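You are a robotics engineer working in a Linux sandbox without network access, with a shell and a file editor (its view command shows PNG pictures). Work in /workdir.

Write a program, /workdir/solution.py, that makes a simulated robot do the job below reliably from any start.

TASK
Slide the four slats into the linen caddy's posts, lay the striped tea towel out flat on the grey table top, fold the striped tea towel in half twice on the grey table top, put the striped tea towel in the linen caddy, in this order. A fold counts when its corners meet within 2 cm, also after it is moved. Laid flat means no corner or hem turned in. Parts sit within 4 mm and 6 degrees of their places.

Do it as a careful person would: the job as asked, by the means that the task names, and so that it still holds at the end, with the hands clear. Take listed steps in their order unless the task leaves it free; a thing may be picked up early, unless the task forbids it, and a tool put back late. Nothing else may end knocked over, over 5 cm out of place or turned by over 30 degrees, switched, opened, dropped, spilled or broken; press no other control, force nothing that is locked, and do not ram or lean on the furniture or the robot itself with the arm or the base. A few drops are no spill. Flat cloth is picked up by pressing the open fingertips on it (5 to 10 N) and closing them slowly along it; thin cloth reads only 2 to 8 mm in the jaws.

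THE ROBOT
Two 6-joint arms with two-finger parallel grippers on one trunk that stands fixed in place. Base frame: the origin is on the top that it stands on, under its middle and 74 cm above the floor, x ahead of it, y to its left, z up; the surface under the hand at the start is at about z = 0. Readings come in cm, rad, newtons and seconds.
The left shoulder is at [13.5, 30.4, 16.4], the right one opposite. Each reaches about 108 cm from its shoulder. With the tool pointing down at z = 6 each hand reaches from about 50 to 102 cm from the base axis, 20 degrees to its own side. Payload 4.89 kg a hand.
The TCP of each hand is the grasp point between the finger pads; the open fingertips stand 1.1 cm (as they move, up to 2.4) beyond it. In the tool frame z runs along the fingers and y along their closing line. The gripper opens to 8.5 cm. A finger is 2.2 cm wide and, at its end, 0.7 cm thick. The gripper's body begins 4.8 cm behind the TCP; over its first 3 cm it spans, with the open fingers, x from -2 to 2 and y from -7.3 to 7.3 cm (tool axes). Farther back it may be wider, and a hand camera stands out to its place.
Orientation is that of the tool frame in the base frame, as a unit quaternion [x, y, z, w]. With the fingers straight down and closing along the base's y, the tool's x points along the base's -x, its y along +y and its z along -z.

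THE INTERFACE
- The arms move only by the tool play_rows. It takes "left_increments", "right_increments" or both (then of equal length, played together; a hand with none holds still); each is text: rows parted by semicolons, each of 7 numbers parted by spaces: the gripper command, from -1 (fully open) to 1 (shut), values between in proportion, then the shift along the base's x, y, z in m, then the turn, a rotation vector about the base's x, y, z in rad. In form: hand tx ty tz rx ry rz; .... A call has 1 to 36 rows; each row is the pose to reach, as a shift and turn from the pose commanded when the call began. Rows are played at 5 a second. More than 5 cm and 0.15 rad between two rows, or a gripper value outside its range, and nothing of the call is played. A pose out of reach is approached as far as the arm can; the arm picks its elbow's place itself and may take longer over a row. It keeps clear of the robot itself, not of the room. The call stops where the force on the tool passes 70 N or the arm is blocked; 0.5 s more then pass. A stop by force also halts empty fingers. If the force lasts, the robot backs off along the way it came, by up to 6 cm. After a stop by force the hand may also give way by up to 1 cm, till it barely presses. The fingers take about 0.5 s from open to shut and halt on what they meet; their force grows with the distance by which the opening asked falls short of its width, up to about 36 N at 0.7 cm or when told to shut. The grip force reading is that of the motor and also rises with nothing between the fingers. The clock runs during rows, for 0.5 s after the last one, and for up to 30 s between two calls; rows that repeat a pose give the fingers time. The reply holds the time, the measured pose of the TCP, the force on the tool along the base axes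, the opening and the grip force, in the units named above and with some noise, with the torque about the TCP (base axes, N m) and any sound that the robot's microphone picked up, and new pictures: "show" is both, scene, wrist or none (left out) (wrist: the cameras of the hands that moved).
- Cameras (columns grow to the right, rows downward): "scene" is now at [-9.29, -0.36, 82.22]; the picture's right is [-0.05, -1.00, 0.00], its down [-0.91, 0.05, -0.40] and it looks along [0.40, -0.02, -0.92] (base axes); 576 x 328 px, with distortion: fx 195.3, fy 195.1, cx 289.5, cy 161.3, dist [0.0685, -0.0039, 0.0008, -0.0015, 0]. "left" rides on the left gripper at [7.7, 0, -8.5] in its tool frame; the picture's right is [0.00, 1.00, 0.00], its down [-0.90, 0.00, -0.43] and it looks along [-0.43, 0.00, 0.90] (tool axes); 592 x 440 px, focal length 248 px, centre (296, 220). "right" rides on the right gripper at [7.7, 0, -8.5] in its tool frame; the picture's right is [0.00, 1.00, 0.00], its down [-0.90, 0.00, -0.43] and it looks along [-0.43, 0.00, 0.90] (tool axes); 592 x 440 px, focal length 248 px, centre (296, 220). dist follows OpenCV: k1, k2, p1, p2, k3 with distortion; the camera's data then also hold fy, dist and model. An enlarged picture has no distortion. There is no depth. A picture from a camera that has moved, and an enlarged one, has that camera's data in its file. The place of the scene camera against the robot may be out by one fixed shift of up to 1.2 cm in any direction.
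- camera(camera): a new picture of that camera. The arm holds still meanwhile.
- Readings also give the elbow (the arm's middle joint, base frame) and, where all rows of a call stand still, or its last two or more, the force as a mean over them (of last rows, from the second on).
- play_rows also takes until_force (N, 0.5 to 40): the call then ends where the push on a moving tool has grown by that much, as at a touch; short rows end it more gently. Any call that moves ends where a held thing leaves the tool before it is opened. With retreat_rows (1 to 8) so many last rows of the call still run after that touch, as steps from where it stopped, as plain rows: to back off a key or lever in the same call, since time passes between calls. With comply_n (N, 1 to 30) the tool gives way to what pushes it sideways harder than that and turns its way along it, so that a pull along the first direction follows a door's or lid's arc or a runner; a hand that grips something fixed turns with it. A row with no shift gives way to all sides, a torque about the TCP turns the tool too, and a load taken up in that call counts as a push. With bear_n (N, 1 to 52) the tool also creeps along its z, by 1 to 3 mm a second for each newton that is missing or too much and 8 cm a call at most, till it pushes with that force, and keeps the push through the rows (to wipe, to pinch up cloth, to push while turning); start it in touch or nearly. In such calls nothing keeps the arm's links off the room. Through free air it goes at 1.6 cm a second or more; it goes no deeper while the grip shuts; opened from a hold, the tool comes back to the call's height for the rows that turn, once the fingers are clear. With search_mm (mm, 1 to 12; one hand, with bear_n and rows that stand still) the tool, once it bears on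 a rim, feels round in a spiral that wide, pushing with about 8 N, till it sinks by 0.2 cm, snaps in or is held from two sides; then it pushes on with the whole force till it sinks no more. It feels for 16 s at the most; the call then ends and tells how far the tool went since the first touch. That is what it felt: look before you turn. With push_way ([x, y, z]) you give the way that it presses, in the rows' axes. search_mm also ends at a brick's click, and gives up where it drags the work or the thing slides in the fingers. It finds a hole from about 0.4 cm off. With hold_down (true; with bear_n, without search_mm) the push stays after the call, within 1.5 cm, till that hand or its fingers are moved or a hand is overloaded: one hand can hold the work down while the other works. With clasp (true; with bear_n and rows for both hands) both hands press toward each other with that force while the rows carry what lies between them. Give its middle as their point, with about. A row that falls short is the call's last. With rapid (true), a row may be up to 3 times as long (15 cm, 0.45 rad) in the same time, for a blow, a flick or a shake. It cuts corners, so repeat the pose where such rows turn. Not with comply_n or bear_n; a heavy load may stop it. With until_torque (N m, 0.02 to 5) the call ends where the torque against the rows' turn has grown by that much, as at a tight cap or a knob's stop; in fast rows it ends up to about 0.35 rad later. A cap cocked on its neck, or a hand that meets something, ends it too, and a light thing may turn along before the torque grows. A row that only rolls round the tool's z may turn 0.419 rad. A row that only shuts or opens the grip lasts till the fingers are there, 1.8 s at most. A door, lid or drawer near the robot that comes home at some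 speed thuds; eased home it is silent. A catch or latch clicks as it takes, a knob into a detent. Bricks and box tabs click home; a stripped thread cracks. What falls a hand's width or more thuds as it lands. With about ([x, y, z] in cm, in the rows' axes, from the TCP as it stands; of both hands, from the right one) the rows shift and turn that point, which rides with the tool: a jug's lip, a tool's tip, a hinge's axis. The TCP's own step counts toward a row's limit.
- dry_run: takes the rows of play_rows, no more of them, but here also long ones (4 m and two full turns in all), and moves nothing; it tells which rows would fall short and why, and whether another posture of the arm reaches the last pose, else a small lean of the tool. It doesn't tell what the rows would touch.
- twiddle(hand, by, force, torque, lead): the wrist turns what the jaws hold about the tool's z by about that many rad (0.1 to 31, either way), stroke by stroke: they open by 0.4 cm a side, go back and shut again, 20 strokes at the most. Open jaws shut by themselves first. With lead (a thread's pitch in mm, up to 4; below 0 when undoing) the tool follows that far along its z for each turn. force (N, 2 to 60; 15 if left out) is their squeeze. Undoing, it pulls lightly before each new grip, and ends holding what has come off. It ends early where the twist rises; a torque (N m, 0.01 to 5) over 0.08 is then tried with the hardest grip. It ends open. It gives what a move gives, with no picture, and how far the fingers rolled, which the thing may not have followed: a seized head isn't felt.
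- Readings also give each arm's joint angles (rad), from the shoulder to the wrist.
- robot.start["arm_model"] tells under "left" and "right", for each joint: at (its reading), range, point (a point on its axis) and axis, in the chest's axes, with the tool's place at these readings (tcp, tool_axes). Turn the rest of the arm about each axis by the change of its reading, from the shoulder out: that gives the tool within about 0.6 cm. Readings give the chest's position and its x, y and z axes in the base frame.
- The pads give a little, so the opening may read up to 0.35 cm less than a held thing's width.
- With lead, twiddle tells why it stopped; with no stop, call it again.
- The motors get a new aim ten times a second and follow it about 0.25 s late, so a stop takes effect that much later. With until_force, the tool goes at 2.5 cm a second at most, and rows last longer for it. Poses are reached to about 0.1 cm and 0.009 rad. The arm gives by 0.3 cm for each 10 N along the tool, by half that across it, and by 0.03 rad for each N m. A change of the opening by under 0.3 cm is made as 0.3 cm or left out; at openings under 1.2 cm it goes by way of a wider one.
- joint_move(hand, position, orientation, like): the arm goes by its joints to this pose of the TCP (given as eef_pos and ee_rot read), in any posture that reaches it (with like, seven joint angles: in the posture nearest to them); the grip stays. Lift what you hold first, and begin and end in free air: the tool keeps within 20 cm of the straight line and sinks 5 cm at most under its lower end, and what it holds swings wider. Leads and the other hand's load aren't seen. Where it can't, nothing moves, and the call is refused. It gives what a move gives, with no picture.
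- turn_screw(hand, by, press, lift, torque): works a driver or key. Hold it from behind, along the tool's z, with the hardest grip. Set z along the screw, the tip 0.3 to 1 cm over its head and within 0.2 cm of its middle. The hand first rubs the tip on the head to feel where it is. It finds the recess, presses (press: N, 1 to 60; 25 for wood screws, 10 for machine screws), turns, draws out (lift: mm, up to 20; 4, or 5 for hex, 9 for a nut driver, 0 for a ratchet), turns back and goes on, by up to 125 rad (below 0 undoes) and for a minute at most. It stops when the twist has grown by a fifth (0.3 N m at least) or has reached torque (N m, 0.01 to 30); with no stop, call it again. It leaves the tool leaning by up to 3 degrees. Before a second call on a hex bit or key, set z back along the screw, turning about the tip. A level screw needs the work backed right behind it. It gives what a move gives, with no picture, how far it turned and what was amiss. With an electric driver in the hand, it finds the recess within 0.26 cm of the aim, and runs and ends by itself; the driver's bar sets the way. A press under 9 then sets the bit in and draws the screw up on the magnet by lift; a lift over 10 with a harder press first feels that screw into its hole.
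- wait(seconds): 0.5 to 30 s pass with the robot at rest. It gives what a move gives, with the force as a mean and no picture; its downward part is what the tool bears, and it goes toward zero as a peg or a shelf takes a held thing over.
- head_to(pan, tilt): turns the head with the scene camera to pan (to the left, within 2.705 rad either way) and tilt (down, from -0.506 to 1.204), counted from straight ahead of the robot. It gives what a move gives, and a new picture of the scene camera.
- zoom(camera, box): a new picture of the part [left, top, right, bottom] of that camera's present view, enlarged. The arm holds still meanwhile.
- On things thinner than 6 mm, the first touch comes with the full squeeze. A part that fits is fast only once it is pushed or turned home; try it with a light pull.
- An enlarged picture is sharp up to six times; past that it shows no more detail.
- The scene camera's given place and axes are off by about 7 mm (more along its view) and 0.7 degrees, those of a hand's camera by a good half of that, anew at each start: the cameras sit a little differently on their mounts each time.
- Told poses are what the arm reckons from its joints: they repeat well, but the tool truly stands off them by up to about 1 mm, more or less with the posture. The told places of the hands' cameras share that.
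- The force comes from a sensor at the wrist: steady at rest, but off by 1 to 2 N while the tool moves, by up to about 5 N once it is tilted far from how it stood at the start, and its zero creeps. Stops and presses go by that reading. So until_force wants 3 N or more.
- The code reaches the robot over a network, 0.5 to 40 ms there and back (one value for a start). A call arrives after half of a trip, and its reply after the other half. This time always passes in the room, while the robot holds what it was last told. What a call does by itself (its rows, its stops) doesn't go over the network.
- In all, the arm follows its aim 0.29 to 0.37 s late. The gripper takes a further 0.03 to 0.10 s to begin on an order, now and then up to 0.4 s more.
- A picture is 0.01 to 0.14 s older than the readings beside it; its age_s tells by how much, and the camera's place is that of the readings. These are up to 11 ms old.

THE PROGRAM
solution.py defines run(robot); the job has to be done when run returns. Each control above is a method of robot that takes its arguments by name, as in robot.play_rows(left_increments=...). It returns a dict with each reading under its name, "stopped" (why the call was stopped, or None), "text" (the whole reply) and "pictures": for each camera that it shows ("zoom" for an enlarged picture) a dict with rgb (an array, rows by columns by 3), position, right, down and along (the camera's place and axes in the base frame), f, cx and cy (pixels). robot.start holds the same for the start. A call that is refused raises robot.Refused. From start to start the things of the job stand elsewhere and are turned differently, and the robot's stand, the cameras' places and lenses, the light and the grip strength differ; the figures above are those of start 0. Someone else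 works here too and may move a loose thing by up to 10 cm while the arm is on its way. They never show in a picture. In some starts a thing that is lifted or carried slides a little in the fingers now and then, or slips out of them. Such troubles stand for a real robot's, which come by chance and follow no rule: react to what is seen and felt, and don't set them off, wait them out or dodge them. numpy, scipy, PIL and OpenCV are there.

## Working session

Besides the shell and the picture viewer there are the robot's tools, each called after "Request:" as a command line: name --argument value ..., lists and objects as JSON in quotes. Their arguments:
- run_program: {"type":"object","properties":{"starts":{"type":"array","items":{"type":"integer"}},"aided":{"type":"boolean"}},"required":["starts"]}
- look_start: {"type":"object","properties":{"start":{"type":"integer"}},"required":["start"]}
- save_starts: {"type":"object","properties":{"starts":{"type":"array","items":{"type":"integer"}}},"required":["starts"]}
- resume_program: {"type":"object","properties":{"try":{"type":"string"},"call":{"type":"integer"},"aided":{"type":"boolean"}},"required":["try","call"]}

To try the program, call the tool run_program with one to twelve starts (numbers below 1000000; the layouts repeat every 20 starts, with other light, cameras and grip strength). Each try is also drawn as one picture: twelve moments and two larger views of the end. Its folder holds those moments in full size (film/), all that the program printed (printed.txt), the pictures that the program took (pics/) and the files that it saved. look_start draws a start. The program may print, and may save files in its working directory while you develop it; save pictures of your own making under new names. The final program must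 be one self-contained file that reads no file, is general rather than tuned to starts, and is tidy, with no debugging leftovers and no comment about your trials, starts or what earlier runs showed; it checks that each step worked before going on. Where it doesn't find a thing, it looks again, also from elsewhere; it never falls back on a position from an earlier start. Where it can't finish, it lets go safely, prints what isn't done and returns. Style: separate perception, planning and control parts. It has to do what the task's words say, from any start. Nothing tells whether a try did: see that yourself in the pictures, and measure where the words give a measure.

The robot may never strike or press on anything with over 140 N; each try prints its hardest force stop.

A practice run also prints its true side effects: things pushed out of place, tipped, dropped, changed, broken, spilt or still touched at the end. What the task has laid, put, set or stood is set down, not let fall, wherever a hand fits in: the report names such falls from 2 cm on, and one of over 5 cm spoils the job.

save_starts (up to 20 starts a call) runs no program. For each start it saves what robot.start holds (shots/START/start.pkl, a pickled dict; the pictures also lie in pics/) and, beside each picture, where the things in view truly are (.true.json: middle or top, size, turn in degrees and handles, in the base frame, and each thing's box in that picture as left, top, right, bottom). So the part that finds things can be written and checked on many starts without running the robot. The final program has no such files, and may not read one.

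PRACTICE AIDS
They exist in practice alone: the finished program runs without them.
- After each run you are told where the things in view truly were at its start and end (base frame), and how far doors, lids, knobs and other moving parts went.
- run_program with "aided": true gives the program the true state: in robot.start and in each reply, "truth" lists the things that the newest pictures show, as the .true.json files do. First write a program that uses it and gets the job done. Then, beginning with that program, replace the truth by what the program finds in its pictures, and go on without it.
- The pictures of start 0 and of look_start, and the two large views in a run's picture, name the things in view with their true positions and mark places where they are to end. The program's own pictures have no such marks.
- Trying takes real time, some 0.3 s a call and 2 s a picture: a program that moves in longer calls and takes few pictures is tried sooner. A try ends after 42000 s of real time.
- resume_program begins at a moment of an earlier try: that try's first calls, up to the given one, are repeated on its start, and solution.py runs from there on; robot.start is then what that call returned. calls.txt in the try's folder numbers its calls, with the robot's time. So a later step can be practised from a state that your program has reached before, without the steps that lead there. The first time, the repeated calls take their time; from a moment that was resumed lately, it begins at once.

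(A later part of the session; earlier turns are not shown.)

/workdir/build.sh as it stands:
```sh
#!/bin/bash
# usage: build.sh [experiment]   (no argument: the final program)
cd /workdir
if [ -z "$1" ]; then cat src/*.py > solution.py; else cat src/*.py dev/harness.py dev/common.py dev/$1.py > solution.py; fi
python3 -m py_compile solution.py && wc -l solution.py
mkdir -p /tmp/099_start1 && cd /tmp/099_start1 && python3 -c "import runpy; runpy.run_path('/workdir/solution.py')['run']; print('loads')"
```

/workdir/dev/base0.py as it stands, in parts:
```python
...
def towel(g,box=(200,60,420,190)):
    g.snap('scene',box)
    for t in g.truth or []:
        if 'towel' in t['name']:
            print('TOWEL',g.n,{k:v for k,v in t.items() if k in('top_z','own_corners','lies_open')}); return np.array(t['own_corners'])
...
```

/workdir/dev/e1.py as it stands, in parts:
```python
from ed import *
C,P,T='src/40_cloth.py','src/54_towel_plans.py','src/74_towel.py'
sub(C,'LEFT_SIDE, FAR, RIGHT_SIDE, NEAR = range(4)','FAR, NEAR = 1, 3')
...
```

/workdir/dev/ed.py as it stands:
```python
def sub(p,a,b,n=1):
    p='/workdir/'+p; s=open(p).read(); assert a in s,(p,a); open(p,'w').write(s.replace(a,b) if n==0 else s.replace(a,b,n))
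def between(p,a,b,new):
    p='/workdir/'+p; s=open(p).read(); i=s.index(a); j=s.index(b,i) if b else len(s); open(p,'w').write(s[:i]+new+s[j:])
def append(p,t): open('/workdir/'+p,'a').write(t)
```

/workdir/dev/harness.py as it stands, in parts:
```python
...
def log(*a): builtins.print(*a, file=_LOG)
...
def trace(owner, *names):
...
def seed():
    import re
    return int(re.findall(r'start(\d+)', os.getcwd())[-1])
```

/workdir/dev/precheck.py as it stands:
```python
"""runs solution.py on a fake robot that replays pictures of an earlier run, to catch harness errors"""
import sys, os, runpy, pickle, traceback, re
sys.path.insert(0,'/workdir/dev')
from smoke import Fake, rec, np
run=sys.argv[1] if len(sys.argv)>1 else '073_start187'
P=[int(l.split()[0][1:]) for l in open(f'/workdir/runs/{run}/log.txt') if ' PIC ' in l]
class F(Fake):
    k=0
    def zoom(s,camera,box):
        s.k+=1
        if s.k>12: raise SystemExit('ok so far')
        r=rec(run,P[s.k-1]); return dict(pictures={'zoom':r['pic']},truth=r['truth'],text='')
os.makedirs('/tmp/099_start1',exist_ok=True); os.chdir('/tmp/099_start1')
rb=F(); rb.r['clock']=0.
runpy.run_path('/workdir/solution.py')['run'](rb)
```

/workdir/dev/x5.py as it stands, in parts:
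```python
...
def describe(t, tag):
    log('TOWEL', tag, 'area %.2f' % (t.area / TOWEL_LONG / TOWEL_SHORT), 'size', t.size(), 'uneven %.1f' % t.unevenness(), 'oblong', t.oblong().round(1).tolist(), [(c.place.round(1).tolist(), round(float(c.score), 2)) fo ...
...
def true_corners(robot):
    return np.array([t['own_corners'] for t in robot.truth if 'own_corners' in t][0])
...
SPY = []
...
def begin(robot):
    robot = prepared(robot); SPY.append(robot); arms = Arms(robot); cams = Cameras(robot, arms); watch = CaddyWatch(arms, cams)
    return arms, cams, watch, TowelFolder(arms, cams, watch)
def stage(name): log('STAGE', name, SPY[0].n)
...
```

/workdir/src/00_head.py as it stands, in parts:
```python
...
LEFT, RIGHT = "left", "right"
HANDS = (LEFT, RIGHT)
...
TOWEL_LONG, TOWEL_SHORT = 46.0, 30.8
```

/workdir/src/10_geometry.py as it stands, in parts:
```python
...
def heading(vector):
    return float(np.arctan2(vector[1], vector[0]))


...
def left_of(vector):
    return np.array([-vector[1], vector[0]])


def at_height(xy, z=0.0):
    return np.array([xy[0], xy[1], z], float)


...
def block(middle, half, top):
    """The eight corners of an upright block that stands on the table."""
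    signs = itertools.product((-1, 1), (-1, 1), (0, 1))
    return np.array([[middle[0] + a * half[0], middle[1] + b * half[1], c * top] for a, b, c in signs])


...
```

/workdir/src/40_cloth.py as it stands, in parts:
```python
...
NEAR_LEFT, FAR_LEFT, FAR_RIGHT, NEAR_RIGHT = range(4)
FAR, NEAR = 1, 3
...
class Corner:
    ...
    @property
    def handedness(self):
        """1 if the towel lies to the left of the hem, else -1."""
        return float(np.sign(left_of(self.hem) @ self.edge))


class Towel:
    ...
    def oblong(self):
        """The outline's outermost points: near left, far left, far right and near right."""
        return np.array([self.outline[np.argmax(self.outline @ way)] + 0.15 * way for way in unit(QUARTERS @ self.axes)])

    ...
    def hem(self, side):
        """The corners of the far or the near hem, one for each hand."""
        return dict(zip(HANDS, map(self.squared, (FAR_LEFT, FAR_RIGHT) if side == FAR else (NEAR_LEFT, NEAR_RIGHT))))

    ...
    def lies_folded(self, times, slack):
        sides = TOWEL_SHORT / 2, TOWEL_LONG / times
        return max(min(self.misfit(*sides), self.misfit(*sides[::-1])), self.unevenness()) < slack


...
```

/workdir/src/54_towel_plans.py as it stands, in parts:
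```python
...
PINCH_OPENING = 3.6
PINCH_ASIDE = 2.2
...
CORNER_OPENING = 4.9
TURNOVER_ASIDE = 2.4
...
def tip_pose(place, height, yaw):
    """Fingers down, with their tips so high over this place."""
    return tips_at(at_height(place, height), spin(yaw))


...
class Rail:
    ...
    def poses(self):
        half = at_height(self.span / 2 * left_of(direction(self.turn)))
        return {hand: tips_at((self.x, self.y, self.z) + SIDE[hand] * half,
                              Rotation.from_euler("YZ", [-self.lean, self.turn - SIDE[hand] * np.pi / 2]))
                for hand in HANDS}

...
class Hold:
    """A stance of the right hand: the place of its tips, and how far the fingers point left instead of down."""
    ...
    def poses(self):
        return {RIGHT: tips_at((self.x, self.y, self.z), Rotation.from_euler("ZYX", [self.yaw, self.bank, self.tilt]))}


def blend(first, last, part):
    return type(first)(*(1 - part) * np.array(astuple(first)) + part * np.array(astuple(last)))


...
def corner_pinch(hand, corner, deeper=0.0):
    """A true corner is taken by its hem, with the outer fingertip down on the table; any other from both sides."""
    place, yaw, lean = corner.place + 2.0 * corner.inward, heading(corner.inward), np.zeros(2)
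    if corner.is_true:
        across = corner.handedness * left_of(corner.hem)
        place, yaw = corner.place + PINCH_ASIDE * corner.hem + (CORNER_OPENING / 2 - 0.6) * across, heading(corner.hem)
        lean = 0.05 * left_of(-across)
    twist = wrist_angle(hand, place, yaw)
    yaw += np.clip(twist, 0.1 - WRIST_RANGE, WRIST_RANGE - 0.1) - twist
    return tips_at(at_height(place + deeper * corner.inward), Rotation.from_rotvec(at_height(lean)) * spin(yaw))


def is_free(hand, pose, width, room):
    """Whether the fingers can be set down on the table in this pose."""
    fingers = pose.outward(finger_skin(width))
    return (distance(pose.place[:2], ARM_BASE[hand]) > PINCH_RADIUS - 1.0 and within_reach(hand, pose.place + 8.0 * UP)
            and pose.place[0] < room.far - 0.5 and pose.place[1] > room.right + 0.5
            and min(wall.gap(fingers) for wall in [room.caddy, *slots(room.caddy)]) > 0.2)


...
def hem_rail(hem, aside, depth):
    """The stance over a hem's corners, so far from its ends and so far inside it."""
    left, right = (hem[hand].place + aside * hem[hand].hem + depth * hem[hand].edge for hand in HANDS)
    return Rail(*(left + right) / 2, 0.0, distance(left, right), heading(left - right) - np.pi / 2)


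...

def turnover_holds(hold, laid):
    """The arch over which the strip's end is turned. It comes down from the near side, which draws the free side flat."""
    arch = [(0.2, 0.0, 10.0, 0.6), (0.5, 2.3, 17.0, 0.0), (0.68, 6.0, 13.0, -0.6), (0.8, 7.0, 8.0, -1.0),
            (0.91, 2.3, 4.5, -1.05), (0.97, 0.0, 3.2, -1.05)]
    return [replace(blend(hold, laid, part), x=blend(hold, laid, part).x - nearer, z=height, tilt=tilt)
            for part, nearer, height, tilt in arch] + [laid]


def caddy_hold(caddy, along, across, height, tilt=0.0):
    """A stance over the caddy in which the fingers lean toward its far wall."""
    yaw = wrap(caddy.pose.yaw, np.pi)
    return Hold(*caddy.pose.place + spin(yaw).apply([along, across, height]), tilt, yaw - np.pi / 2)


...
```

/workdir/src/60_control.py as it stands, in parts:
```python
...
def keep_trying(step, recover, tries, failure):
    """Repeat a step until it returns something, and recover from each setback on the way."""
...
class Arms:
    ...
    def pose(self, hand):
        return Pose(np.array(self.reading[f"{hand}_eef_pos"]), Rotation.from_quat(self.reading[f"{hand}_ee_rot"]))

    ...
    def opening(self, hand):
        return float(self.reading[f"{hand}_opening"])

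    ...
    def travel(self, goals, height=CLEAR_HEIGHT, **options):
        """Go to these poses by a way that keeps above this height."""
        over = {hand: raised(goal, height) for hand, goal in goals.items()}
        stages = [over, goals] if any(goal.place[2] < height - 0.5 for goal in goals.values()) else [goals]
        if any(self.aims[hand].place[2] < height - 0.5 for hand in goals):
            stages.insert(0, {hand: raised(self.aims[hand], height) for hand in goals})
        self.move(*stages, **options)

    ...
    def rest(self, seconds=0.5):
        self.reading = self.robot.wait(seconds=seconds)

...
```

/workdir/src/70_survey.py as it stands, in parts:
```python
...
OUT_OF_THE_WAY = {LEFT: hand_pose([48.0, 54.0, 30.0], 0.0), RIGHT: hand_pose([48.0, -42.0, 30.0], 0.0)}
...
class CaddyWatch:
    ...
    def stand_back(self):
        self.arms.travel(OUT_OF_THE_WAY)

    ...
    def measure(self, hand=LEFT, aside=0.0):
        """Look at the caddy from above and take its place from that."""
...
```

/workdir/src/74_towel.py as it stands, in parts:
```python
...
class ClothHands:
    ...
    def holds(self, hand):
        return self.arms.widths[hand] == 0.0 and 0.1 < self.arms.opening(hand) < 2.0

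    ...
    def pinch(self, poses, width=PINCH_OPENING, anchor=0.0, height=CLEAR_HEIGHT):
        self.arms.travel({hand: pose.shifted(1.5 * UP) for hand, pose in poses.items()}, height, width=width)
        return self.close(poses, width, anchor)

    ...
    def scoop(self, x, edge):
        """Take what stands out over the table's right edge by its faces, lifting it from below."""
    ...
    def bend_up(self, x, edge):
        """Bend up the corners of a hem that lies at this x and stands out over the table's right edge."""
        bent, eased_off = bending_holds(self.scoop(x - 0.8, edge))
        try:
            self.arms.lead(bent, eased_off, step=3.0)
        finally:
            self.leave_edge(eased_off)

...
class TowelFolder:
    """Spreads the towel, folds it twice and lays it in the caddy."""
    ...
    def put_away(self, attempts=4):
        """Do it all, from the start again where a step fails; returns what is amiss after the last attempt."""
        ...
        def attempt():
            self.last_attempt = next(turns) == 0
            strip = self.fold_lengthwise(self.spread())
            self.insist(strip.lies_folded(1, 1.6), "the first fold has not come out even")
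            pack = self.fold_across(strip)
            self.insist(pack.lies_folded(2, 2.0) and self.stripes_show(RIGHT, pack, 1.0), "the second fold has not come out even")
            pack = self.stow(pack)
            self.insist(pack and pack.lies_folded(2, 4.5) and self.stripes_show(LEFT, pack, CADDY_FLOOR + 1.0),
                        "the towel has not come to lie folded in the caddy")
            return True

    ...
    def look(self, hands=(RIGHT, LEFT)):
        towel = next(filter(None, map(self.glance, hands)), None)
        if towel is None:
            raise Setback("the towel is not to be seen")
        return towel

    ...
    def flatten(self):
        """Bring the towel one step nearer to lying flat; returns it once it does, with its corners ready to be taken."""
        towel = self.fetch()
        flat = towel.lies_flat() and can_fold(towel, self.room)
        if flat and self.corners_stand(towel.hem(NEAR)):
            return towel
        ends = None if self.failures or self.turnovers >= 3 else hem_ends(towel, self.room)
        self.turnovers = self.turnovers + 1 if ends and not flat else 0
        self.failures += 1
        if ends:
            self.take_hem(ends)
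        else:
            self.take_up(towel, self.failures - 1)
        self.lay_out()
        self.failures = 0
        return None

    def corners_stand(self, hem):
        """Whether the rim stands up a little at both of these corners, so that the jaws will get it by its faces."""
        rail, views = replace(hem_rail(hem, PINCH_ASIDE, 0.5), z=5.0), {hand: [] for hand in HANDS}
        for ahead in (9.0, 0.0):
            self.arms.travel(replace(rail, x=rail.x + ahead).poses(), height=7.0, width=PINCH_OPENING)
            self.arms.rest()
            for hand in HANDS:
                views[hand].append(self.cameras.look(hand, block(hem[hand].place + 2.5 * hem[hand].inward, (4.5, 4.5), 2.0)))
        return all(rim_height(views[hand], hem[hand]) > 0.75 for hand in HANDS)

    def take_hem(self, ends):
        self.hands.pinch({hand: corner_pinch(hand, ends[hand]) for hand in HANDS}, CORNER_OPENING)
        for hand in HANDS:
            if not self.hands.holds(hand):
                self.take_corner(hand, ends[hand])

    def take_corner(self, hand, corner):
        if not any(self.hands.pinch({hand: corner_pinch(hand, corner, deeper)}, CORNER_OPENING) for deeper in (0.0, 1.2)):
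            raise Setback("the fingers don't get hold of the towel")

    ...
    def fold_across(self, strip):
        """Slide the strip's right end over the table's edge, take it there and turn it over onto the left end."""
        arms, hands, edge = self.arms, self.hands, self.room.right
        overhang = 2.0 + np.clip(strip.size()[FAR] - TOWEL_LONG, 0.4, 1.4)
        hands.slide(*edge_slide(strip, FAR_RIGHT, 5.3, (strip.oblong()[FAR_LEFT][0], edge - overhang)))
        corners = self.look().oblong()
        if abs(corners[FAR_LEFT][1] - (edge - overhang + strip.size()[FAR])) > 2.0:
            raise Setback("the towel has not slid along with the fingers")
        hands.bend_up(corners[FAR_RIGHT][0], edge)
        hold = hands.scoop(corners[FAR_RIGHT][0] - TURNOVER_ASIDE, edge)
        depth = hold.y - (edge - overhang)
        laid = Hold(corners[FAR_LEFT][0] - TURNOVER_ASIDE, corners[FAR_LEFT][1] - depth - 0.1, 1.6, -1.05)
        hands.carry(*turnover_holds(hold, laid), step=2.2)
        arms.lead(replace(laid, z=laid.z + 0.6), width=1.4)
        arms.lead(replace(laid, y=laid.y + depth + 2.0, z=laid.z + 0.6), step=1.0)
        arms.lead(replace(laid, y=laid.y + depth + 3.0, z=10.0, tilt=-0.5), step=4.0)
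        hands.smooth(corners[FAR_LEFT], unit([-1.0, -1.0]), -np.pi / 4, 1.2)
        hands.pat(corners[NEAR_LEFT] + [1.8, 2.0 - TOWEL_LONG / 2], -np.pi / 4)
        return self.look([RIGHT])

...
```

```bash
cd /workdir/dev && python3 - <<'EOF'
from ed import *
P='src/54_towel_plans.py'; T='src/74_towel.py'
between(P,'def turnover_holds','def caddy_hold','''def turnover_holds(hold, laid):
    """The arch over which the strip's end is turned like a page: the held corner leads, so that the free one falls
    forward, and it comes down from the near side, which draws the free one flat."""
    arch = [(0.04, 0.7, 4.0, 0.84, 0.12, -0.31), (0.16, 3.2, 7.5, 0.0, 0.45, -0.45), (0.35, 7.0, 12.4, -0.3, 0.57, -0.43),
            (0.59, 9.0, 13.6, -0.64, 0.56, -0.28), (0.81, 8.6, 9.4, -0.97, 0.46, -0.14),
            (0.94, 4.0, 5.2, -1.05, 0.19, -0.05), (0.97, 0.0, 3.2, -1.05, 0.0, 0.0)]
    return [Hold(blend(hold, laid, part).x - nearer, blend(hold, laid, part).y, *rest) for part, nearer, *rest in arch] + [laid]


''')
sub(P,'def is_free(','''def rim_pinch(corner, depth=0.0):
    """A rim that stands up is taken by its faces."""
    return tip_pose(corner.place + PINCH_ASIDE * corner.hem + (0.3 + depth) * corner.across, 0.0, heading(corner.hem))


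def is_free(''')
sub(P,'''        across = corner.handedness * left_of(corner.hem)
        place, yaw = corner.place + PINCH_ASIDE * corner.hem + (CORNER_OPENING / 2 - 0.6) * across, heading(corner.hem)
        lean = 0.05 * left_of(-across)
''','''        place, yaw = corner.place + PINCH_ASIDE * corner.hem + (CORNER_OPENING / 2 - 0.6) * corner.across, heading(corner.hem)
        lean = 0.05 * left_of(-corner.across)
''')
sub('src/40_cloth.py','''    def handedness(self):
        """1 if the towel lies to the left of the hem, else -1."""
        return float(np.sign(left_of(self.hem) @ self.edge))''','''    def across(self):
        """The way into the towel that is square to the hem."""
        return np.sign(left_of(self.hem) @ self.edge) * left_of(self.hem)''')
sub(T,'''        hands.bend_up(corners[FAR_RIGHT][0], edge)
        hold = hands.scoop(corners[FAR_RIGHT][0] - TURNOVER_ASIDE, edge)
        depth = hold.y - (edge - overhang)
        laid = Hold(corners[FAR_LEFT][0] - TURNOVER_ASIDE, corners[FAR_LEFT][1] - depth - 0.1, 1.6, -1.05)
''','''        before = self.look([LEFT]).oblong()[FAR_LEFT]
        hands.bend_up(corners[FAR_RIGHT][0], edge)
        hold = hands.scoop(corners[FAR_RIGHT][0] - TURNOVER_ASIDE, edge)
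        slip = np.clip(self.look([LEFT]).oblong()[FAR_LEFT] - before, -2.0, 2.0)
        arms.travel({LEFT: OUT_OF_THE_WAY[LEFT]})
        corners, depth = corners + slip, hold.y - (edge - overhang) - 0.7 * slip[1]
        laid = Hold(corners[FAR_LEFT][0] - TURNOVER_ASIDE, corners[FAR_LEFT][1] - depth - 0.1, 1.6, -1.05)
''')
between(T,'    def corners_stand','    def take_hem','''    def rim_heights(self, hem):
        """How far the rim stands up at each of these corners; where it does, the jaws can get it by its faces."""
        views = {hand: [] for hand in HANDS}
        for depth in (9.5, 0.5):
            self.arms.travel(replace(hem_rail(hem, PINCH_ASIDE, depth), z=5.0).poses(), height=7.0, width=PINCH_OPENING)
            self.arms.rest()
            for hand in HANDS:
                views[hand].append(self.cameras.look(hand, block(hem[hand].place + 2.5 * hem[hand].inward, (4.5, 4.5), 2.0)))
        return {hand: rim_height(views[hand], hem[hand]) for hand in HANDS}

''')
sub(T,'self.corners_stand(towel.hem(NEAR))','min(self.rim_heights(towel.hem(NEAR)).values()) > 0.75')
sub(T,'pack.lies_folded(2, 2.0)','pack.lies_folded(2, 2.8)')
EOF
grep -n "handedness" ../src/*.py; cat > y13.py <<'EOF'
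T0 = time.time()
class TooSlow(Exception): pass
def minutes(): return (time.time() - T0) / 60
_rim = rim_height
def true_z(corner):
    c = true_corners(SPY[0]); return c[np.argmin(np.linalg.norm(c[:, :2] - corner.place, axis=1)), 2]
def rim_height(views, corner):
    h = _rim(views, corner)
    log('RIMH', true_z(corner), round(h, 2), 'far' if corner.edge[0] < 0 else 'near', corner.place, corner.hem, corner.edge)
    return h
trace(None, 'stripes_run_through'); trace(Towel, 'lies_folded')
def staged(name, tag):
    f = getattr(TowelFolder, name)
    def traced(self, *a):
        if name == 'spread': log('TEST', dict())
        t = f(self, *a)
        if name == 'stow' and t: describe(t, 'caddy')
        stage(tag); return t
    setattr(TowelFolder, name, traced)
for a in (('spread', 'flat'), ('fold_lengthwise', 'fold1'), ('fold_across', 'fold2'), ('stow', 'stowed')): staged(*a)
_print = print
def print(*a): log('SETBACK', *a); _print(*a)
RNG = np.random.default_rng(seed()); CYCLES = [0]; LAST = [None]
_take = TowelFolder.take_hem
def take_hem(self, ends):
    if not (LAST[0].area > 0.93 * TOWEL_LONG * TOWEL_SHORT and all(c.is_true for c in ends.values())): return _take(self, ends)
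    CYCLES[0] += 1
    self.rim_heights(ends)
    for hand in HANDS:
        c = ends[hand]; z = true_z(c)
        kind = RNG.choice(['S0', 'S1', 'std'], p=[.6, .4, 0] if z >= 0.5 else [.4, .3, .3] if CYCLES[0] < 4 else [0, 0, 1])
        if kind != 'std': self.hands.pinch({hand: rim_pinch(c, 0.6 * (kind == 'S1'))}, 3.0, at_height(c.across), height=7.0)
        else: self.hands.pinch({hand: corner_pinch(hand, c)}, CORNER_OPENING, height=7.0)
        log('GRAB', hand, kind, z, self.arms.opening(hand), *c.place)
        if not self.hands.holds(hand): self.take_corner(hand, c); log('GRAB', hand, 'again', z, self.arms.opening(hand), *c.place)
TowelFolder.take_hem = take_hem
_heights = TowelFolder.rim_heights
def rim_heights(self, hem):
    if hem[LEFT].edge[0] > 0 and CYCLES[0] < 3 + seed() % 2 and minutes() < 28: return dict.fromkeys(HANDS, 0.0)
    return _heights(self, hem)
TowelFolder.rim_heights = rim_heights
def go(robot):
    arms, cams, watch, f = begin(robot)
    keep_trying(watch.get_bearings, watch.stand_back, 3, "the caddy can't be located")
    for h in HANDS: log('CORR', h, *cams.corrections[h])
    watch.measure(); log('CADDY', *watch.caddy.pose.place, watch.caddy.pose.yaw); stage('slats')
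    fetch = f.fetch
    def timed(*a):
        if minutes() > 50: raise TooSlow()
        LAST[0] = fetch(*a); return LAST[0]
    f.fetch = timed
    try: _print('flaws', f.put_away())
    except TooSlow: _print('cut off')
    watch.stand_back()
EOF
cd ..; ./build.sh y13; cat src/70_survey.py | sed -n 60,157p; python3 dev/precheck.py 2>&1 | tail -3
```

```text
2228 solution.py
loads

    def sighting(self, view, freedom, least=0.75):
        """The caddy fitted to a picture, from where it was or else from where it is spotted."""
        for spot in (lambda _: self.caddy, spot_caddy):
            guess = spot(view)
            if guess is not None:
                guess = self.turned_like_before(guess)
                fit = fit_body([view], guess, freedom, [*self.seated(guess), *self.loose])
                if fit.agreement > least:
                    return fit
        return None

    def viewpoints(self, hand):
        """Poses round the caddy from which this hand sees it; those farther aside come first."""
        for aside, yaw, side in itertools.product((15.0, 6.0), (0.0, -np.pi / 2, -np.pi / 4), (1, -1)):
            yaw *= SIDE[hand]
            pose = viewpoint(self.caddy.pose.place + at_height(side * aside * left_of(direction(yaw)), 3.0), yaw, 0.1, 36.0)
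            if within_reach(hand, pose.place) and distance(pose.place, OUT_OF_THE_WAY[OTHER[hand]].place) > 20.0:
                yield pose

    def calibrate(self, hand):
        """Look at the caddy from several sides to learn how this hand's camera is mounted."""
        correction = self.cameras.corrections[hand] = np.zeros(6)
        views = [self.view_from(hand, pose, self.surroundings()) for pose in itertools.islice(self.viewpoints(hand), 4)]
        for least in (0.5, 0.75):
            fits = [self.sighting(view.remounted(correction), NEARLY_ON_TABLE, least) for view in views]
            sightings = [replace(fit.matches[0], view=view) for view, fit in zip(views, fits) if fit]
            correction, caddy, error = calibrate(sightings, self.caddy)
        if len(sightings) < 3 or error > 0.6:
            raise Setback(f"the {hand} camera's views of the caddy don't agree")
        self.cameras.corrections[hand], self.caddy = correction, caddy

    def measure(self, hand=LEFT, aside=0.0):
        """Look at the caddy from above and take its place from that."""
        for _ in range(2):
            pose = viewpoint(self.caddy.pose.place + [0.0, aside, 3.0], 0.0, 0.1, 38.0)
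            view = self.view_from(hand, pose, self.surroundings())
            fit = self.sighting(view, ON_TABLE)
            if fit:
                self.caddy = fit.body
                return view
            self.search()
        raise Setback("the caddy can't be made out clearly")

    def check_slats(self):
        """Measure the caddy and forget every slat that isn't where it should be."""
        view = self.measure(aside=5.0)
        for side in sorted(self.filled):
            slot = slots(self.caddy)[side]
            others = [self.caddy, *self.loose, *(slots(self.caddy)[other] for other in self.filled - {side})]
            fit = fit_body([view], slot, ON_TABLE / 20, others, 5)
            if fit.agreement < 0.5 or not fit.body.pose.near(slot.pose, SLAT_THICKNESS + 0.2, 0.1):
                self.filled.remove(side)
        if self.loose:
            view = self.cameras.look(LEFT, np.concatenate([slat.corners() for slat in self.loose]))
            fits = [fit_body([view], slat, ON_TABLE / 10, self.beside(slat), 5) for slat in self.loose]
            self.loose = [slat for slat, fit in zip(self.loose, fits) if fit.agreement > 0.5]

    def beside(self, slat):
        return [self.caddy, *self.seated(), *(other for other in self.loose if other is not slat)]

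    def missing(self):
        """The lengths of the slats that aren't accounted for."""
        return set(Counter(map(slat_length, slots(self.caddy))) - Counter(map(slat_length, self.seated() + self.loose)))

    def inspect(self, place, yaw):
        """Look for slats round a place, from above it and from both sides of this direction."""
        middle, yaw = at_height(place, 2.0), easier_yaw(LEFT, place, yaw)
        poses = [viewpoint(middle + at_height(aside * left_of(direction(yaw))), yaw, 0.1, 40.0)
                 for aside in np.linspace(-18.0, 18.0, 13)]
        poses = [pose for pose in poses if within_reach(LEFT, pose.place)]
        if len(poses) < 5:
            return
        above = min(poses[2:-2], key=lambda pose: distance(pose.place, middle))
        views = [self.view_from(LEFT, pose, block(place, (18.0, 18.0), POST_TOP))
                 for pose in (poses[0], above, poses[-1])]
        while self.missing():
            found = find_slats(views, middle, self.caddy, self.seated() + self.loose, self.missing())
            known = len(self.filled) + len(self.loose)
            for slat in found:
                sides = {side for side, slot in enumerate(slots(self.caddy)) if sits_in(slat, slot)}
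                self.filled |= sides
                self.loose += [] if sides or slat_length(slat) not in self.missing() else [slat]
            if len(self.filled) + len(self.loose) == known:
                break

    def take_stock(self, last_seen=None):
        """Account for all four slats, looking first where one was last seen and then everywhere."""
        self.check_slats()
        if self.missing() and last_seen is not None:
            self.inspect(last_seen.place, last_seen.yaw)
        if self.missing():
            known = [*self.seated(), *self.loose]
            patches = spot_green(self.overview())
            patches.sort(key=lambda patch: any(slat.gap([at_height(patch[0], 3.0)]) < 3.0 for slat in known))
            for place, yaw in patches:
                if self.missing():
                    self.inspect(place, yaw)
Setback: the towel is not to be seen
ok so far
```

```bash
cd /workdir && tail -5 solution.py | cut -c1-120
```

```text
        LAST[0] = fetch(*a); return LAST[0]
    f.fetch = timed
    try: _print('flaws', f.put_away())
    except TooSlow: _print('cut off')
    watch.stand_back()
```

Request:
run_program --starts '[202,203,204,205,206,207,208,209,210,211,212,213]' --aided true

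```text
start 202: the program ran to its end; ended at 623 s after 301 calls; force stops 0; side effects: none; picture: runs/087_start202/film.png
truly, at the start (base frame, cm): linen caddy middle [46.8, 7.6, 3.2], turned 90.0 degrees; long green slat middle [46.1, 24.2, 3.3], turned 174.0 degrees; short green slat middle [46.5, 27.6, 3.3], turned 174.0 degrees; short green slat middle [46.9, 30.9, 3.3], turned 174.0 degrees; long green slat middle [47.2, 34.3, 3.3], turned 174.0 degrees; striped tea towel middle [44.3, -27.4, 2.1], its own corners [[32.4, -29.8, 0.1], [35.9, -20.3, 0.1], [41.0, -20.1, 0.1], [53.1, -34.0, 0.1]], 21% lying open; grey table top top [27.0, -11.0, 0.0], turned 90.0 degrees; linen caddy top [46.8, 7.6, 0.8], turned 90.0 degrees; slat rack middle [46.7, 29.3, 1.1], turned 84.0 degrees
truly, at the end (base frame, cm): linen caddy middle [46.8, 7.6, 3.2], turned 90.0 degrees; long green slat middle [46.1, 24.2, 3.3], turned 174.0 degrees; short green slat middle [46.5, 27.6, 3.3], turned 174.0 degrees; short green slat middle [46.9, 30.9, 3.3], turned 174.0 degrees; long green slat middle [47.2, 34.3, 3.3], turned 174.0 degrees; striped tea towel middle [47.6, 8.5, 1.2], its own corners [[36.5, 14.1, 1.7], [36.1, 13.8, 1.5], [35.2, 14.6, 1.1], [35.0, 14.7, 0.9]], 27% lying open; grey table top top [27.0, -11.0, 0.0], turned 90.0 degrees; linen caddy top [46.8, 7.6, 0.8], turned 90.0 degrees; slat rack middle [46.7, 29.3, 1.1], turned 84.0 degrees
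flaws []

start 203: the program ran to its end; ended at 1074 s after 505 calls; force stops 0; side effects: none; picture: runs/087_start203/film.png
truly, at the start (base frame, cm): linen caddy middle [46.7, 8.1, 3.2], turned 89.0 degrees; long green slat middle [48.4, 23.8, 3.3], turned -178.0 degrees; short green slat middle [48.3, 27.2, 3.3], turned -178.0 degrees; short green slat middle [48.2, 30.6, 3.3], turned -178.0 degrees; long green slat middle [48.1, 34.0, 3.3], turned -178.0 degrees; striped tea towel middle [44.3, -27.4, 2.1], its own corners [[32.4, -29.8, 0.1], [35.9, -20.3, 0.1], [41.0, -20.1, 0.1], [53.1, -34.0, 0.1]], 21% lying open; grey table top top [27.0, -11.0, 0.0], turned 90.0 degrees; linen caddy top [46.7, 8.1, 0.8], turned 89.0 degrees; slat rack middle [48.2, 28.9, 1.1], turned 92.0 degrees
truly, at the end (base frame, cm): linen caddy middle [46.7, 8.1, 3.2], turned 89.0 degrees; long green slat middle [48.4, 23.8, 3.3], turned -178.0 degrees; short green slat middle [48.3, 27.2, 3.3], turned -178.0 degrees; short green slat middle [48.2, 30.6, 3.3], turned -178.0 degrees; long green slat middle [48.1, 34.0, 3.3], turned -178.0 degrees; striped tea towel middle [48.0, -36.9, 0.2], its own corners [[32.0, -14.7, 1.0], [62.8, -14.7, 1.3], [62.2, -59.8, 0.1], [32.9, -56.7, 0.1]], 97% lying open; grey table top top [27.0, -11.0, 0.0], turned 90.0 degrees; linen caddy top [46.7, 8.1, 0.8], turned 89.0 degrees; slat rack middle [48.2, 28.9, 1.1], turned 92.0 degrees
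Setback: the towel has not come to lie folded in the caddy
cut off

start 204: the program ran to its end; ended at 983 s after 411 calls; force stops 0; side effects: none; picture: runs/087_start204/film.png
truly, at the start (base frame, cm): linen caddy middle [54.1, 16.8, 3.2], turned 93.0 degrees; long green slat middle [47.8, 34.2, 3.3], turned -173.0 degrees; short green slat middle [47.4, 37.6, 3.3], turned -173.0 degrees; short green slat middle [47.0, 41.0, 3.3], turned -173.0 degrees; long green slat middle [46.6, 44.3, 3.3], turned -173.0 degrees; striped tea towel middle [49.3, -17.4, 2.1], its own corners [[37.4, -19.8, 0.1], [40.9, -10.3, 0.1], [46.0, -10.1, 0.1], [58.1, -24.0, 0.1]], 21% lying open; grey table top top [32.0, -1.0, 0.0], turned 90.0 degrees; linen caddy top [54.1, 16.8, 0.8], turned 93.0 degrees; slat rack middle [47.2, 39.3, 1.1], turned 97.0 degrees
truly, at the end (base frame, cm): linen caddy middle [54.1, 16.8, 3.2], turned 93.0 degrees; long green slat middle [47.8, 34.2, 3.3], turned -173.0 degrees; short green slat middle [47.4, 37.6, 3.3], turned -173.0 degrees; short green slat middle [47.0, 41.0, 3.3], turned -173.0 degrees; long green slat middle [46.6, 44.3, 3.3], turned -173.0 degrees; striped tea towel middle [40.1, -29.8, 0.4], its own corners [[33.8, -2.4, 0.1], [52.5, -17.4, 1.1], [32.5, -56.9, 0.5], [57.7, -40.3, 0.1]], 59% lying open; grey table top top [32.0, -1.0, 0.0], turned 90.0 degrees; linen caddy top [54.1, 16.8, 0.8], turned 93.0 degrees; slat rack middle [47.2, 39.3, 1.1], turned 97.0 degrees
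cut off

start 205: the program ran to its end; ended at 1119 s after 572 calls; force stops 0; side effects: none; picture: runs/087_start205/film.png
truly, at the start (base frame, cm): linen caddy middle [45.5, 7.5, 3.2], turned 90.0 degrees; long green slat middle [42.3, 23.8, 3.3], turned 176.0 degrees; short green slat middle [42.6, 27.2, 3.3], turned 176.0 degrees; short green slat middle [42.8, 30.6, 3.3], turned 176.0 degrees; long green slat middle [43.0, 34.0, 3.3], turned 176.0 degrees; striped tea towel middle [44.3, -27.4, 2.1], its own corners [[32.4, -29.8, 0.1], [35.9, -20.3, 0.1], [41.0, -20.1, 0.1], [53.1, -34.0, 0.1]], 21% lying open; grey table top top [27.0, -11.0, 0.0], turned 90.0 degrees; linen caddy top [45.5, 7.5, 0.8], turned 90.0 degrees; slat rack middle [42.7, 28.9, 1.1], turned 86.0 degrees
truly, at the end (base frame, cm): linen caddy middle [45.5, 7.5, 3.2], turned 90.0 degrees; long green slat middle [42.3, 23.8, 3.3], turned 176.0 degrees; short green slat middle [42.6, 27.2, 3.3], turned 176.0 degrees; short green slat middle [42.8, 30.6, 3.3], turned 176.0 degrees; long green slat middle [43.0, 34.0, 3.3], turned 176.0 degrees; striped tea towel middle [48.9, -36.5, 0.1], its own corners [[33.8, -13.0, 1.1], [64.4, -14.6, 0.1], [63.6, -59.6, 0.6], [32.9, -57.8, 1.3]], 100% lying open; grey table top top [27.0, -11.0, 0.0], turned 90.0 degrees; linen caddy top [45.5, 7.5, 0.8], turned 90.0 degrees; slat rack middle [42.7, 28.9, 1.1], turned 86.0 degrees
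Setback: stopped in row 27 (left hand): the held thing left the tool; the commanded pose is now the measured one
cut off

start 206: the program ran to its end; ended at 941 s after 368 calls; force stops 0; side effects: none; picture: runs/087_start206/film.png
truly, at the start (base frame, cm): linen caddy middle [45.5, 7.5, 3.2], turned 90.0 degrees; long green slat middle [44.4, 23.2, 3.3], turned -176.0 degrees; short green slat middle [44.2, 26.6, 3.3], turned -176.0 degrees; short green slat middle [44.0, 30.0, 3.3], turned -176.0 degrees; long green slat middle [43.8, 33.4, 3.3], turned -176.0 degrees; striped tea towel middle [44.3, -27.4, 2.1], its own corners [[32.4, -29.8, 0.1], [35.9, -20.3, 0.1], [41.0, -20.1, 0.1], [53.1, -34.0, 0.1]], 21% lying open; grey table top top [27.0, -11.0, 0.0], turned 90.0 degrees; linen caddy top [45.5, 7.5, 0.8], turned 90.0 degrees; slat rack middle [44.1, 28.3, 1.1], turned 94.0 degrees
truly, at the end (base frame, cm): linen caddy middle [45.5, 7.5, 3.2], turned 90.0 degrees; long green slat middle [44.4, 23.2, 3.3], turned -176.0 degrees; short green slat middle [44.2, 26.6, 3.3], turned -176.0 degrees; short green slat middle [44.0, 30.0, 3.3], turned -176.0 degrees; long green slat middle [43.8, 33.4, 3.3], turned -176.0 degrees; striped tea towel middle [45.4, 8.5, 1.3], its own corners [[33.6, 13.2, 1.9], [34.0, 14.7, 2.1], [33.2, 14.1, 1.4], [33.4, 14.0, 1.2]], 27% lying open; grey table top top [27.0, -11.0, 0.0], turned 90.0 degrees; linen caddy top [45.5, 7.5, 0.8], turned 90.0 degrees; slat rack middle [44.1, 28.3, 1.1], turned 94.0 degrees
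flaws []

start 207: the program ran to its end; ended at 1050 s after 468 calls; force stops 0; side effects: none; picture: runs/087_start207/film.png
truly, at the start (base frame, cm): linen caddy middle [40.5, 7.5, 3.2], turned 90.0 degrees; long green slat middle [42.6, 23.1, 3.3], turned -178.0 degrees; short green slat middle [42.5, 26.5, 3.3], turned -178.0 degrees; short green slat middle [42.4, 29.9, 3.3], turned -178.0 degrees; long green slat middle [42.2, 33.3, 3.3], turned -178.0 degrees; striped tea towel middle [39.3, -27.4, 2.1], its own corners [[27.4, -29.8, 0.1], [30.9, -20.3, 0.1], [36.0, -20.1, 0.1], [48.1, -34.0, 0.1]], 21% lying open; grey table top top [22.0, -11.0, 0.0], turned 90.0 degrees; linen caddy top [40.5, 7.5, 0.8], turned 90.0 degrees; slat rack middle [42.4, 28.2, 1.1], turned 92.0 degrees
truly, at the end (base frame, cm): linen caddy middle [35.8, 4.4, 3.2], turned 90.0 degrees; long green slat middle [42.6, 23.1, 3.3], turned -178.0 degrees; short green slat middle [42.5, 26.5, 3.3], turned -178.0 degrees; short green slat middle [42.4, 29.9, 3.3], turned -178.0 degrees; long green slat middle [42.2, 33.3, 3.3], turned -178.0 degrees; striped tea towel middle [38.9, -43.1, 0.3], its own corners [[55.6, -65.0, 1.2], [24.6, -66.0, 0.1], [32.8, -22.6, 0.3], [49.8, -20.7, 1.3]], 85% lying open; grey table top top [22.0, -11.0, 0.0], turned 90.0 degrees; linen caddy top [35.8, 4.4, 0.8], turned 90.0 degrees; slat rack middle [42.4, 28.2, 1.1], turned 92.0 degrees
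Setback: stopped in row 1 (left hand): the held thing left the tool; the commanded pose is now the measured one
cut off

start 208: the program ran to its end; ended at 637 s after 291 calls; force stops 0; side effects: none; picture: runs/087_start208/film.png
truly, at the start (base frame, cm): linen caddy middle [48.4, 7.9, 3.2], turned 92.0 degrees; long green slat middle [44.3, 23.7, 3.3], turned -179.0 degrees; short green slat middle [44.3, 27.1, 3.3], turned -179.0 degrees; short green slat middle [44.2, 30.5, 3.3], turned -179.0 degrees; long green slat middle [44.2, 33.9, 3.3], turned -179.0 degrees; striped tea towel middle [44.3, -27.4, 2.1], its own corners [[32.4, -29.8, 0.1], [35.9, -20.3, 0.1], [41.0, -20.1, 0.1], [53.1, -34.0, 0.1]], 21% lying open; grey table top top [27.0, -11.0, 0.0], turned 90.0 degrees; linen caddy top [48.4, 7.9, 0.8], turned 92.0 degrees; slat rack middle [44.3, 28.8, 1.1], turned 91.0 degrees
truly, at the end (base frame, cm): linen caddy middle [48.4, 7.9, 3.2], turned 92.0 degrees; long green slat middle [44.3, 23.7, 3.3], turned -179.0 degrees; short green slat middle [44.3, 27.1, 3.3], turned -179.0 degrees; short green slat middle [44.2, 30.5, 3.3], turned -179.0 degrees; long green slat middle [44.2, 33.9, 3.3], turned -179.0 degrees; striped tea towel middle [49.0, 9.0, 1.2], its own corners [[37.9, 15.2, 1.6], [38.0, 15.2, 1.5], [36.7, 14.6, 1.5], [36.7, 14.7, 1.4]], 27% lying open; grey table top top [27.0, -11.0, 0.0], turned 90.0 degrees; linen caddy top [48.4, 7.9, 0.8], turned 92.0 degrees; slat rack middle [44.3, 28.8, 1.1], turned 91.0 degrees
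flaws []

start 209: the program ran to its end; ended at 777 s after 377 calls; force stops 0; side effects: none; picture: runs/087_start209/film.png
truly, at the start (base frame, cm): linen caddy middle [40.5, 7.5, 3.2], turned 90.0 degrees; long green slat middle [38.7, 22.7, 3.3], turned -179.0 degrees; short green slat middle [38.7, 26.1, 3.3], turned -179.0 degrees; short green slat middle [38.6, 29.5, 3.3], turned -179.0 degrees; long green slat middle [38.6, 32.9, 3.3], turned -179.0 degrees; striped tea towel middle [39.3, -27.4, 2.1], its own corners [[27.4, -29.8, 0.1], [30.9, -20.3, 0.1], [36.0, -20.1, 0.1], [48.1, -34.0, 0.1]], 21% lying open; grey table top top [22.0, -11.0, 0.0], turned 90.0 degrees; linen caddy top [40.5, 7.5, 0.8], turned 90.0 degrees; slat rack middle [38.7, 27.8, 1.1], turned 91.0 degrees
truly, at the end (base frame, cm): linen caddy middle [40.5, 7.5, 3.2], turned 90.0 degrees; long green slat middle [38.7, 22.7, 3.3], turned -179.0 degrees; short green slat middle [38.7, 26.1, 3.3], turned -179.0 degrees; short green slat middle [38.6, 29.5, 3.3], turned -179.0 degrees; long green slat middle [38.6, 32.9, 3.3], turned -179.0 degrees; striped tea towel middle [40.7, 8.1, 1.3], its own corners [[29.1, 13.5, 2.2], [28.8, 13.2, 1.4], [28.5, 13.1, 1.1], [27.9, 13.1, 0.9]], 27% lying open; grey table top top [22.0, -11.0, 0.0], turned 90.0 degrees; linen caddy top [40.5, 7.5, 0.8], turned 90.0 degrees; slat rack middle [38.7, 27.8, 1.1], turned 91.0 degrees
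flaws []

start 210: the program ran to its end; ended at 702 s after 337 calls; force stops 0; side effects: none; picture: runs/087_start210/film.png
truly, at the start (base frame, cm): linen caddy middle [45.5, 7.5, 3.2], turned 90.0 degrees; long green slat middle [42.0, 23.6, 3.3], turned 176.0 degrees; short green slat middle [42.3, 27.0, 3.3], turned 176.0 degrees; short green slat middle [42.5, 30.4, 3.3], turned 176.0 degrees; long green slat middle [42.8, 33.8, 3.3], turned 176.0 degrees; striped tea towel middle [44.3, -27.4, 2.1], its own corners [[32.4, -29.8, 0.1], [35.9, -20.3, 0.1], [41.0, -20.1, 0.1], [53.1, -34.0, 0.1]], 21% lying open; grey table top top [27.0, -11.0, 0.0], turned 90.0 degrees; linen caddy top [45.5, 7.5, 0.8], turned 90.0 degrees; slat rack middle [42.4, 28.7, 1.1], turned 86.0 degrees
truly, at the end (base frame, cm): linen caddy middle [38.2, 8.9, 3.2], turned 90.0 degrees; long green slat middle [42.0, 23.6, 3.3], turned 176.0 degrees; short green slat middle [42.3, 27.0, 3.3], turned 176.0 degrees; short green slat middle [42.5, 30.4, 3.3], turned 176.0 degrees; long green slat middle [42.8, 33.8, 3.3], turned 176.0 degrees; striped tea towel middle [38.4, 10.0, 1.6], its own corners [[27.1, 15.4, 1.4], [27.9, 15.8, 1.7], [25.7, 15.6, 0.9], [26.0, 15.3, 1.1]], 25% lying open; grey table top top [27.0, -11.0, 0.0], turned 90.0 degrees; linen caddy top [38.2, 8.9, 0.8], turned 90.0 degrees; slat rack middle [42.4, 28.7, 1.1], turned 86.0 degrees
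flaws []

start 211: the program ran to its end; ended at 778 s after 341 calls; force stops 0; side effects: none; picture: runs/087_start211/film.png
truly, at the start (base frame, cm): linen caddy middle [45.5, 7.5, 3.2], turned 90.0 degrees; long green slat middle [42.7, 23.5, 3.3], turned -174.0 degrees; short green slat middle [42.3, 26.9, 3.3], turned -174.0 degrees; short green slat middle [41.9, 30.3, 3.3], turned -174.0 degrees; long green slat middle [41.6, 33.7, 3.3], turned -174.0 degrees; striped tea towel middle [44.3, -27.4, 2.1], its own corners [[32.4, -29.8, 0.1], [35.9, -20.3, 0.1], [41.0, -20.1, 0.1], [53.1, -34.0, 0.1]], 21% lying open; grey table top top [27.0, -11.0, 0.0], turned 90.0 degrees; linen caddy top [45.5, 7.5, 0.8], turned 90.0 degrees; slat rack middle [42.1, 28.6, 1.1], turned 96.0 degrees
truly, at the end (base frame, cm): linen caddy middle [45.5, 7.5, 3.2], turned 90.0 degrees; long green slat middle [42.7, 23.5, 3.3], turned -174.0 degrees; short green slat middle [42.3, 26.9, 3.3], turned -174.0 degrees; short green slat middle [41.9, 30.3, 3.3], turned -174.0 degrees; long green slat middle [41.6, 33.7, 3.3], turned -174.0 degrees; striped tea towel middle [45.6, 8.2, 1.6], its own corners [[34.3, 13.8, 1.4], [35.1, 14.0, 1.7], [33.0, 13.7, 0.9], [33.4, 13.9, 1.0]], 26% lying open; grey table top top [27.0, -11.0, 0.0], turned 90.0 degrees; linen caddy top [45.5, 7.5, 0.8], turned 90.0 degrees; slat rack middle [42.1, 28.6, 1.1], turned 96.0 degrees
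flaws []

start 212: the program ran to its end; ended at 1087 s after 462 calls; force stops 0; side effects: none; picture: runs/087_start212/film.png
truly, at the start (base frame, cm): linen caddy middle [50.5, 7.5, 3.2], turned 90.0 degrees; long green slat middle [52.8, 23.3, 3.3], turned 177.0 degrees; short green slat middle [53.0, 26.7, 3.3], turned 177.0 degrees; short green slat middle [53.1, 30.1, 3.3], turned 177.0 degrees; long green slat middle [53.3, 33.5, 3.3], turned 177.0 degrees; striped tea towel middle [49.3, -27.4, 2.1], its own corners [[37.4, -29.8, 0.1], [40.9, -20.3, 0.1], [46.0, -20.1, 0.1], [58.1, -34.0, 0.1]], 21% lying open; grey table top top [32.0, -11.0, 0.0], turned 90.0 degrees; linen caddy top [50.5, 7.5, 0.8], turned 90.0 degrees; slat rack middle [53.0, 28.4, 1.1], turned 87.0 degrees
truly, at the end (base frame, cm): linen caddy middle [50.5, 7.5, 3.2], turned 90.0 degrees; long green slat middle [52.8, 23.3, 3.3], turned 177.0 degrees; short green slat middle [53.0, 26.7, 3.3], turned 177.0 degrees; short green slat middle [53.1, 30.1, 3.3], turned 177.0 degrees; long green slat middle [53.3, 33.5, 3.3], turned 177.0 degrees; striped tea towel middle [53.9, -32.4, 0.1], its own corners [[38.1, -9.3, 1.1], [68.3, -9.8, 1.5], [69.4, -54.6, 0.1], [38.2, -54.5, 0.6]], 100% lying open; grey table top top [32.0, -11.0, 0.0], turned 90.0 degrees; linen caddy top [50.5, 7.5, 0.8], turned 90.0 degrees; slat rack middle [53.0, 28.4, 1.1], turned 87.0 degrees
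cut off

start 213: the program ran to its end; ended at 689 s after 328 calls; force stops 0; side effects: none; picture: runs/087_start213/film.png
truly, at the start (base frame, cm): linen caddy middle [49.4, 6.6, 3.2], turned 89.0 degrees; long green slat middle [48.6, 23.6, 3.3], turned 171.0 degrees; short green slat middle [49.1, 27.0, 3.3], turned 171.0 degrees; short green slat middle [49.6, 30.3, 3.3], turned 171.0 degrees; long green slat middle [50.2, 33.7, 3.3], turned 171.0 degrees; striped tea towel middle [44.3, -27.4, 2.1], its own corners [[32.4, -29.8, 0.1], [35.9, -20.3, 0.1], [41.0, -20.1, 0.1], [53.1, -34.0, 0.1]], 21% lying open; grey table top top [27.0, -11.0, 0.0], turned 90.0 degrees; linen caddy top [49.4, 6.6, 0.8], turned 89.0 degrees; slat rack middle [49.4, 28.7, 1.1], turned 81.0 degrees
truly, at the end (base frame, cm): linen caddy middle [49.4, 6.6, 3.2], turned 89.0 degrees; long green slat middle [48.6, 23.6, 3.3], turned 171.0 degrees; short green slat middle [49.1, 27.0, 3.3], turned 171.0 degrees; short green slat middle [49.6, 30.3, 3.3], turned 171.0 degrees; long green slat middle [50.2, 33.7, 3.3], turned 171.0 degrees; striped tea towel middle [49.7, 7.9, 1.6], its own corners [[38.2, 13.4, 1.3], [39.1, 13.7, 1.5], [37.0, 13.5, 0.9], [37.5, 13.4, 1.1]], 25% lying open; grey table top top [27.0, -11.0, 0.0], turned 90.0 degrees; linen caddy top [49.4, 6.6, 0.8], turned 89.0 degrees; slat rack middle [49.4, 28.7, 1.1], turned 81.0 degrees
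flaws []
```

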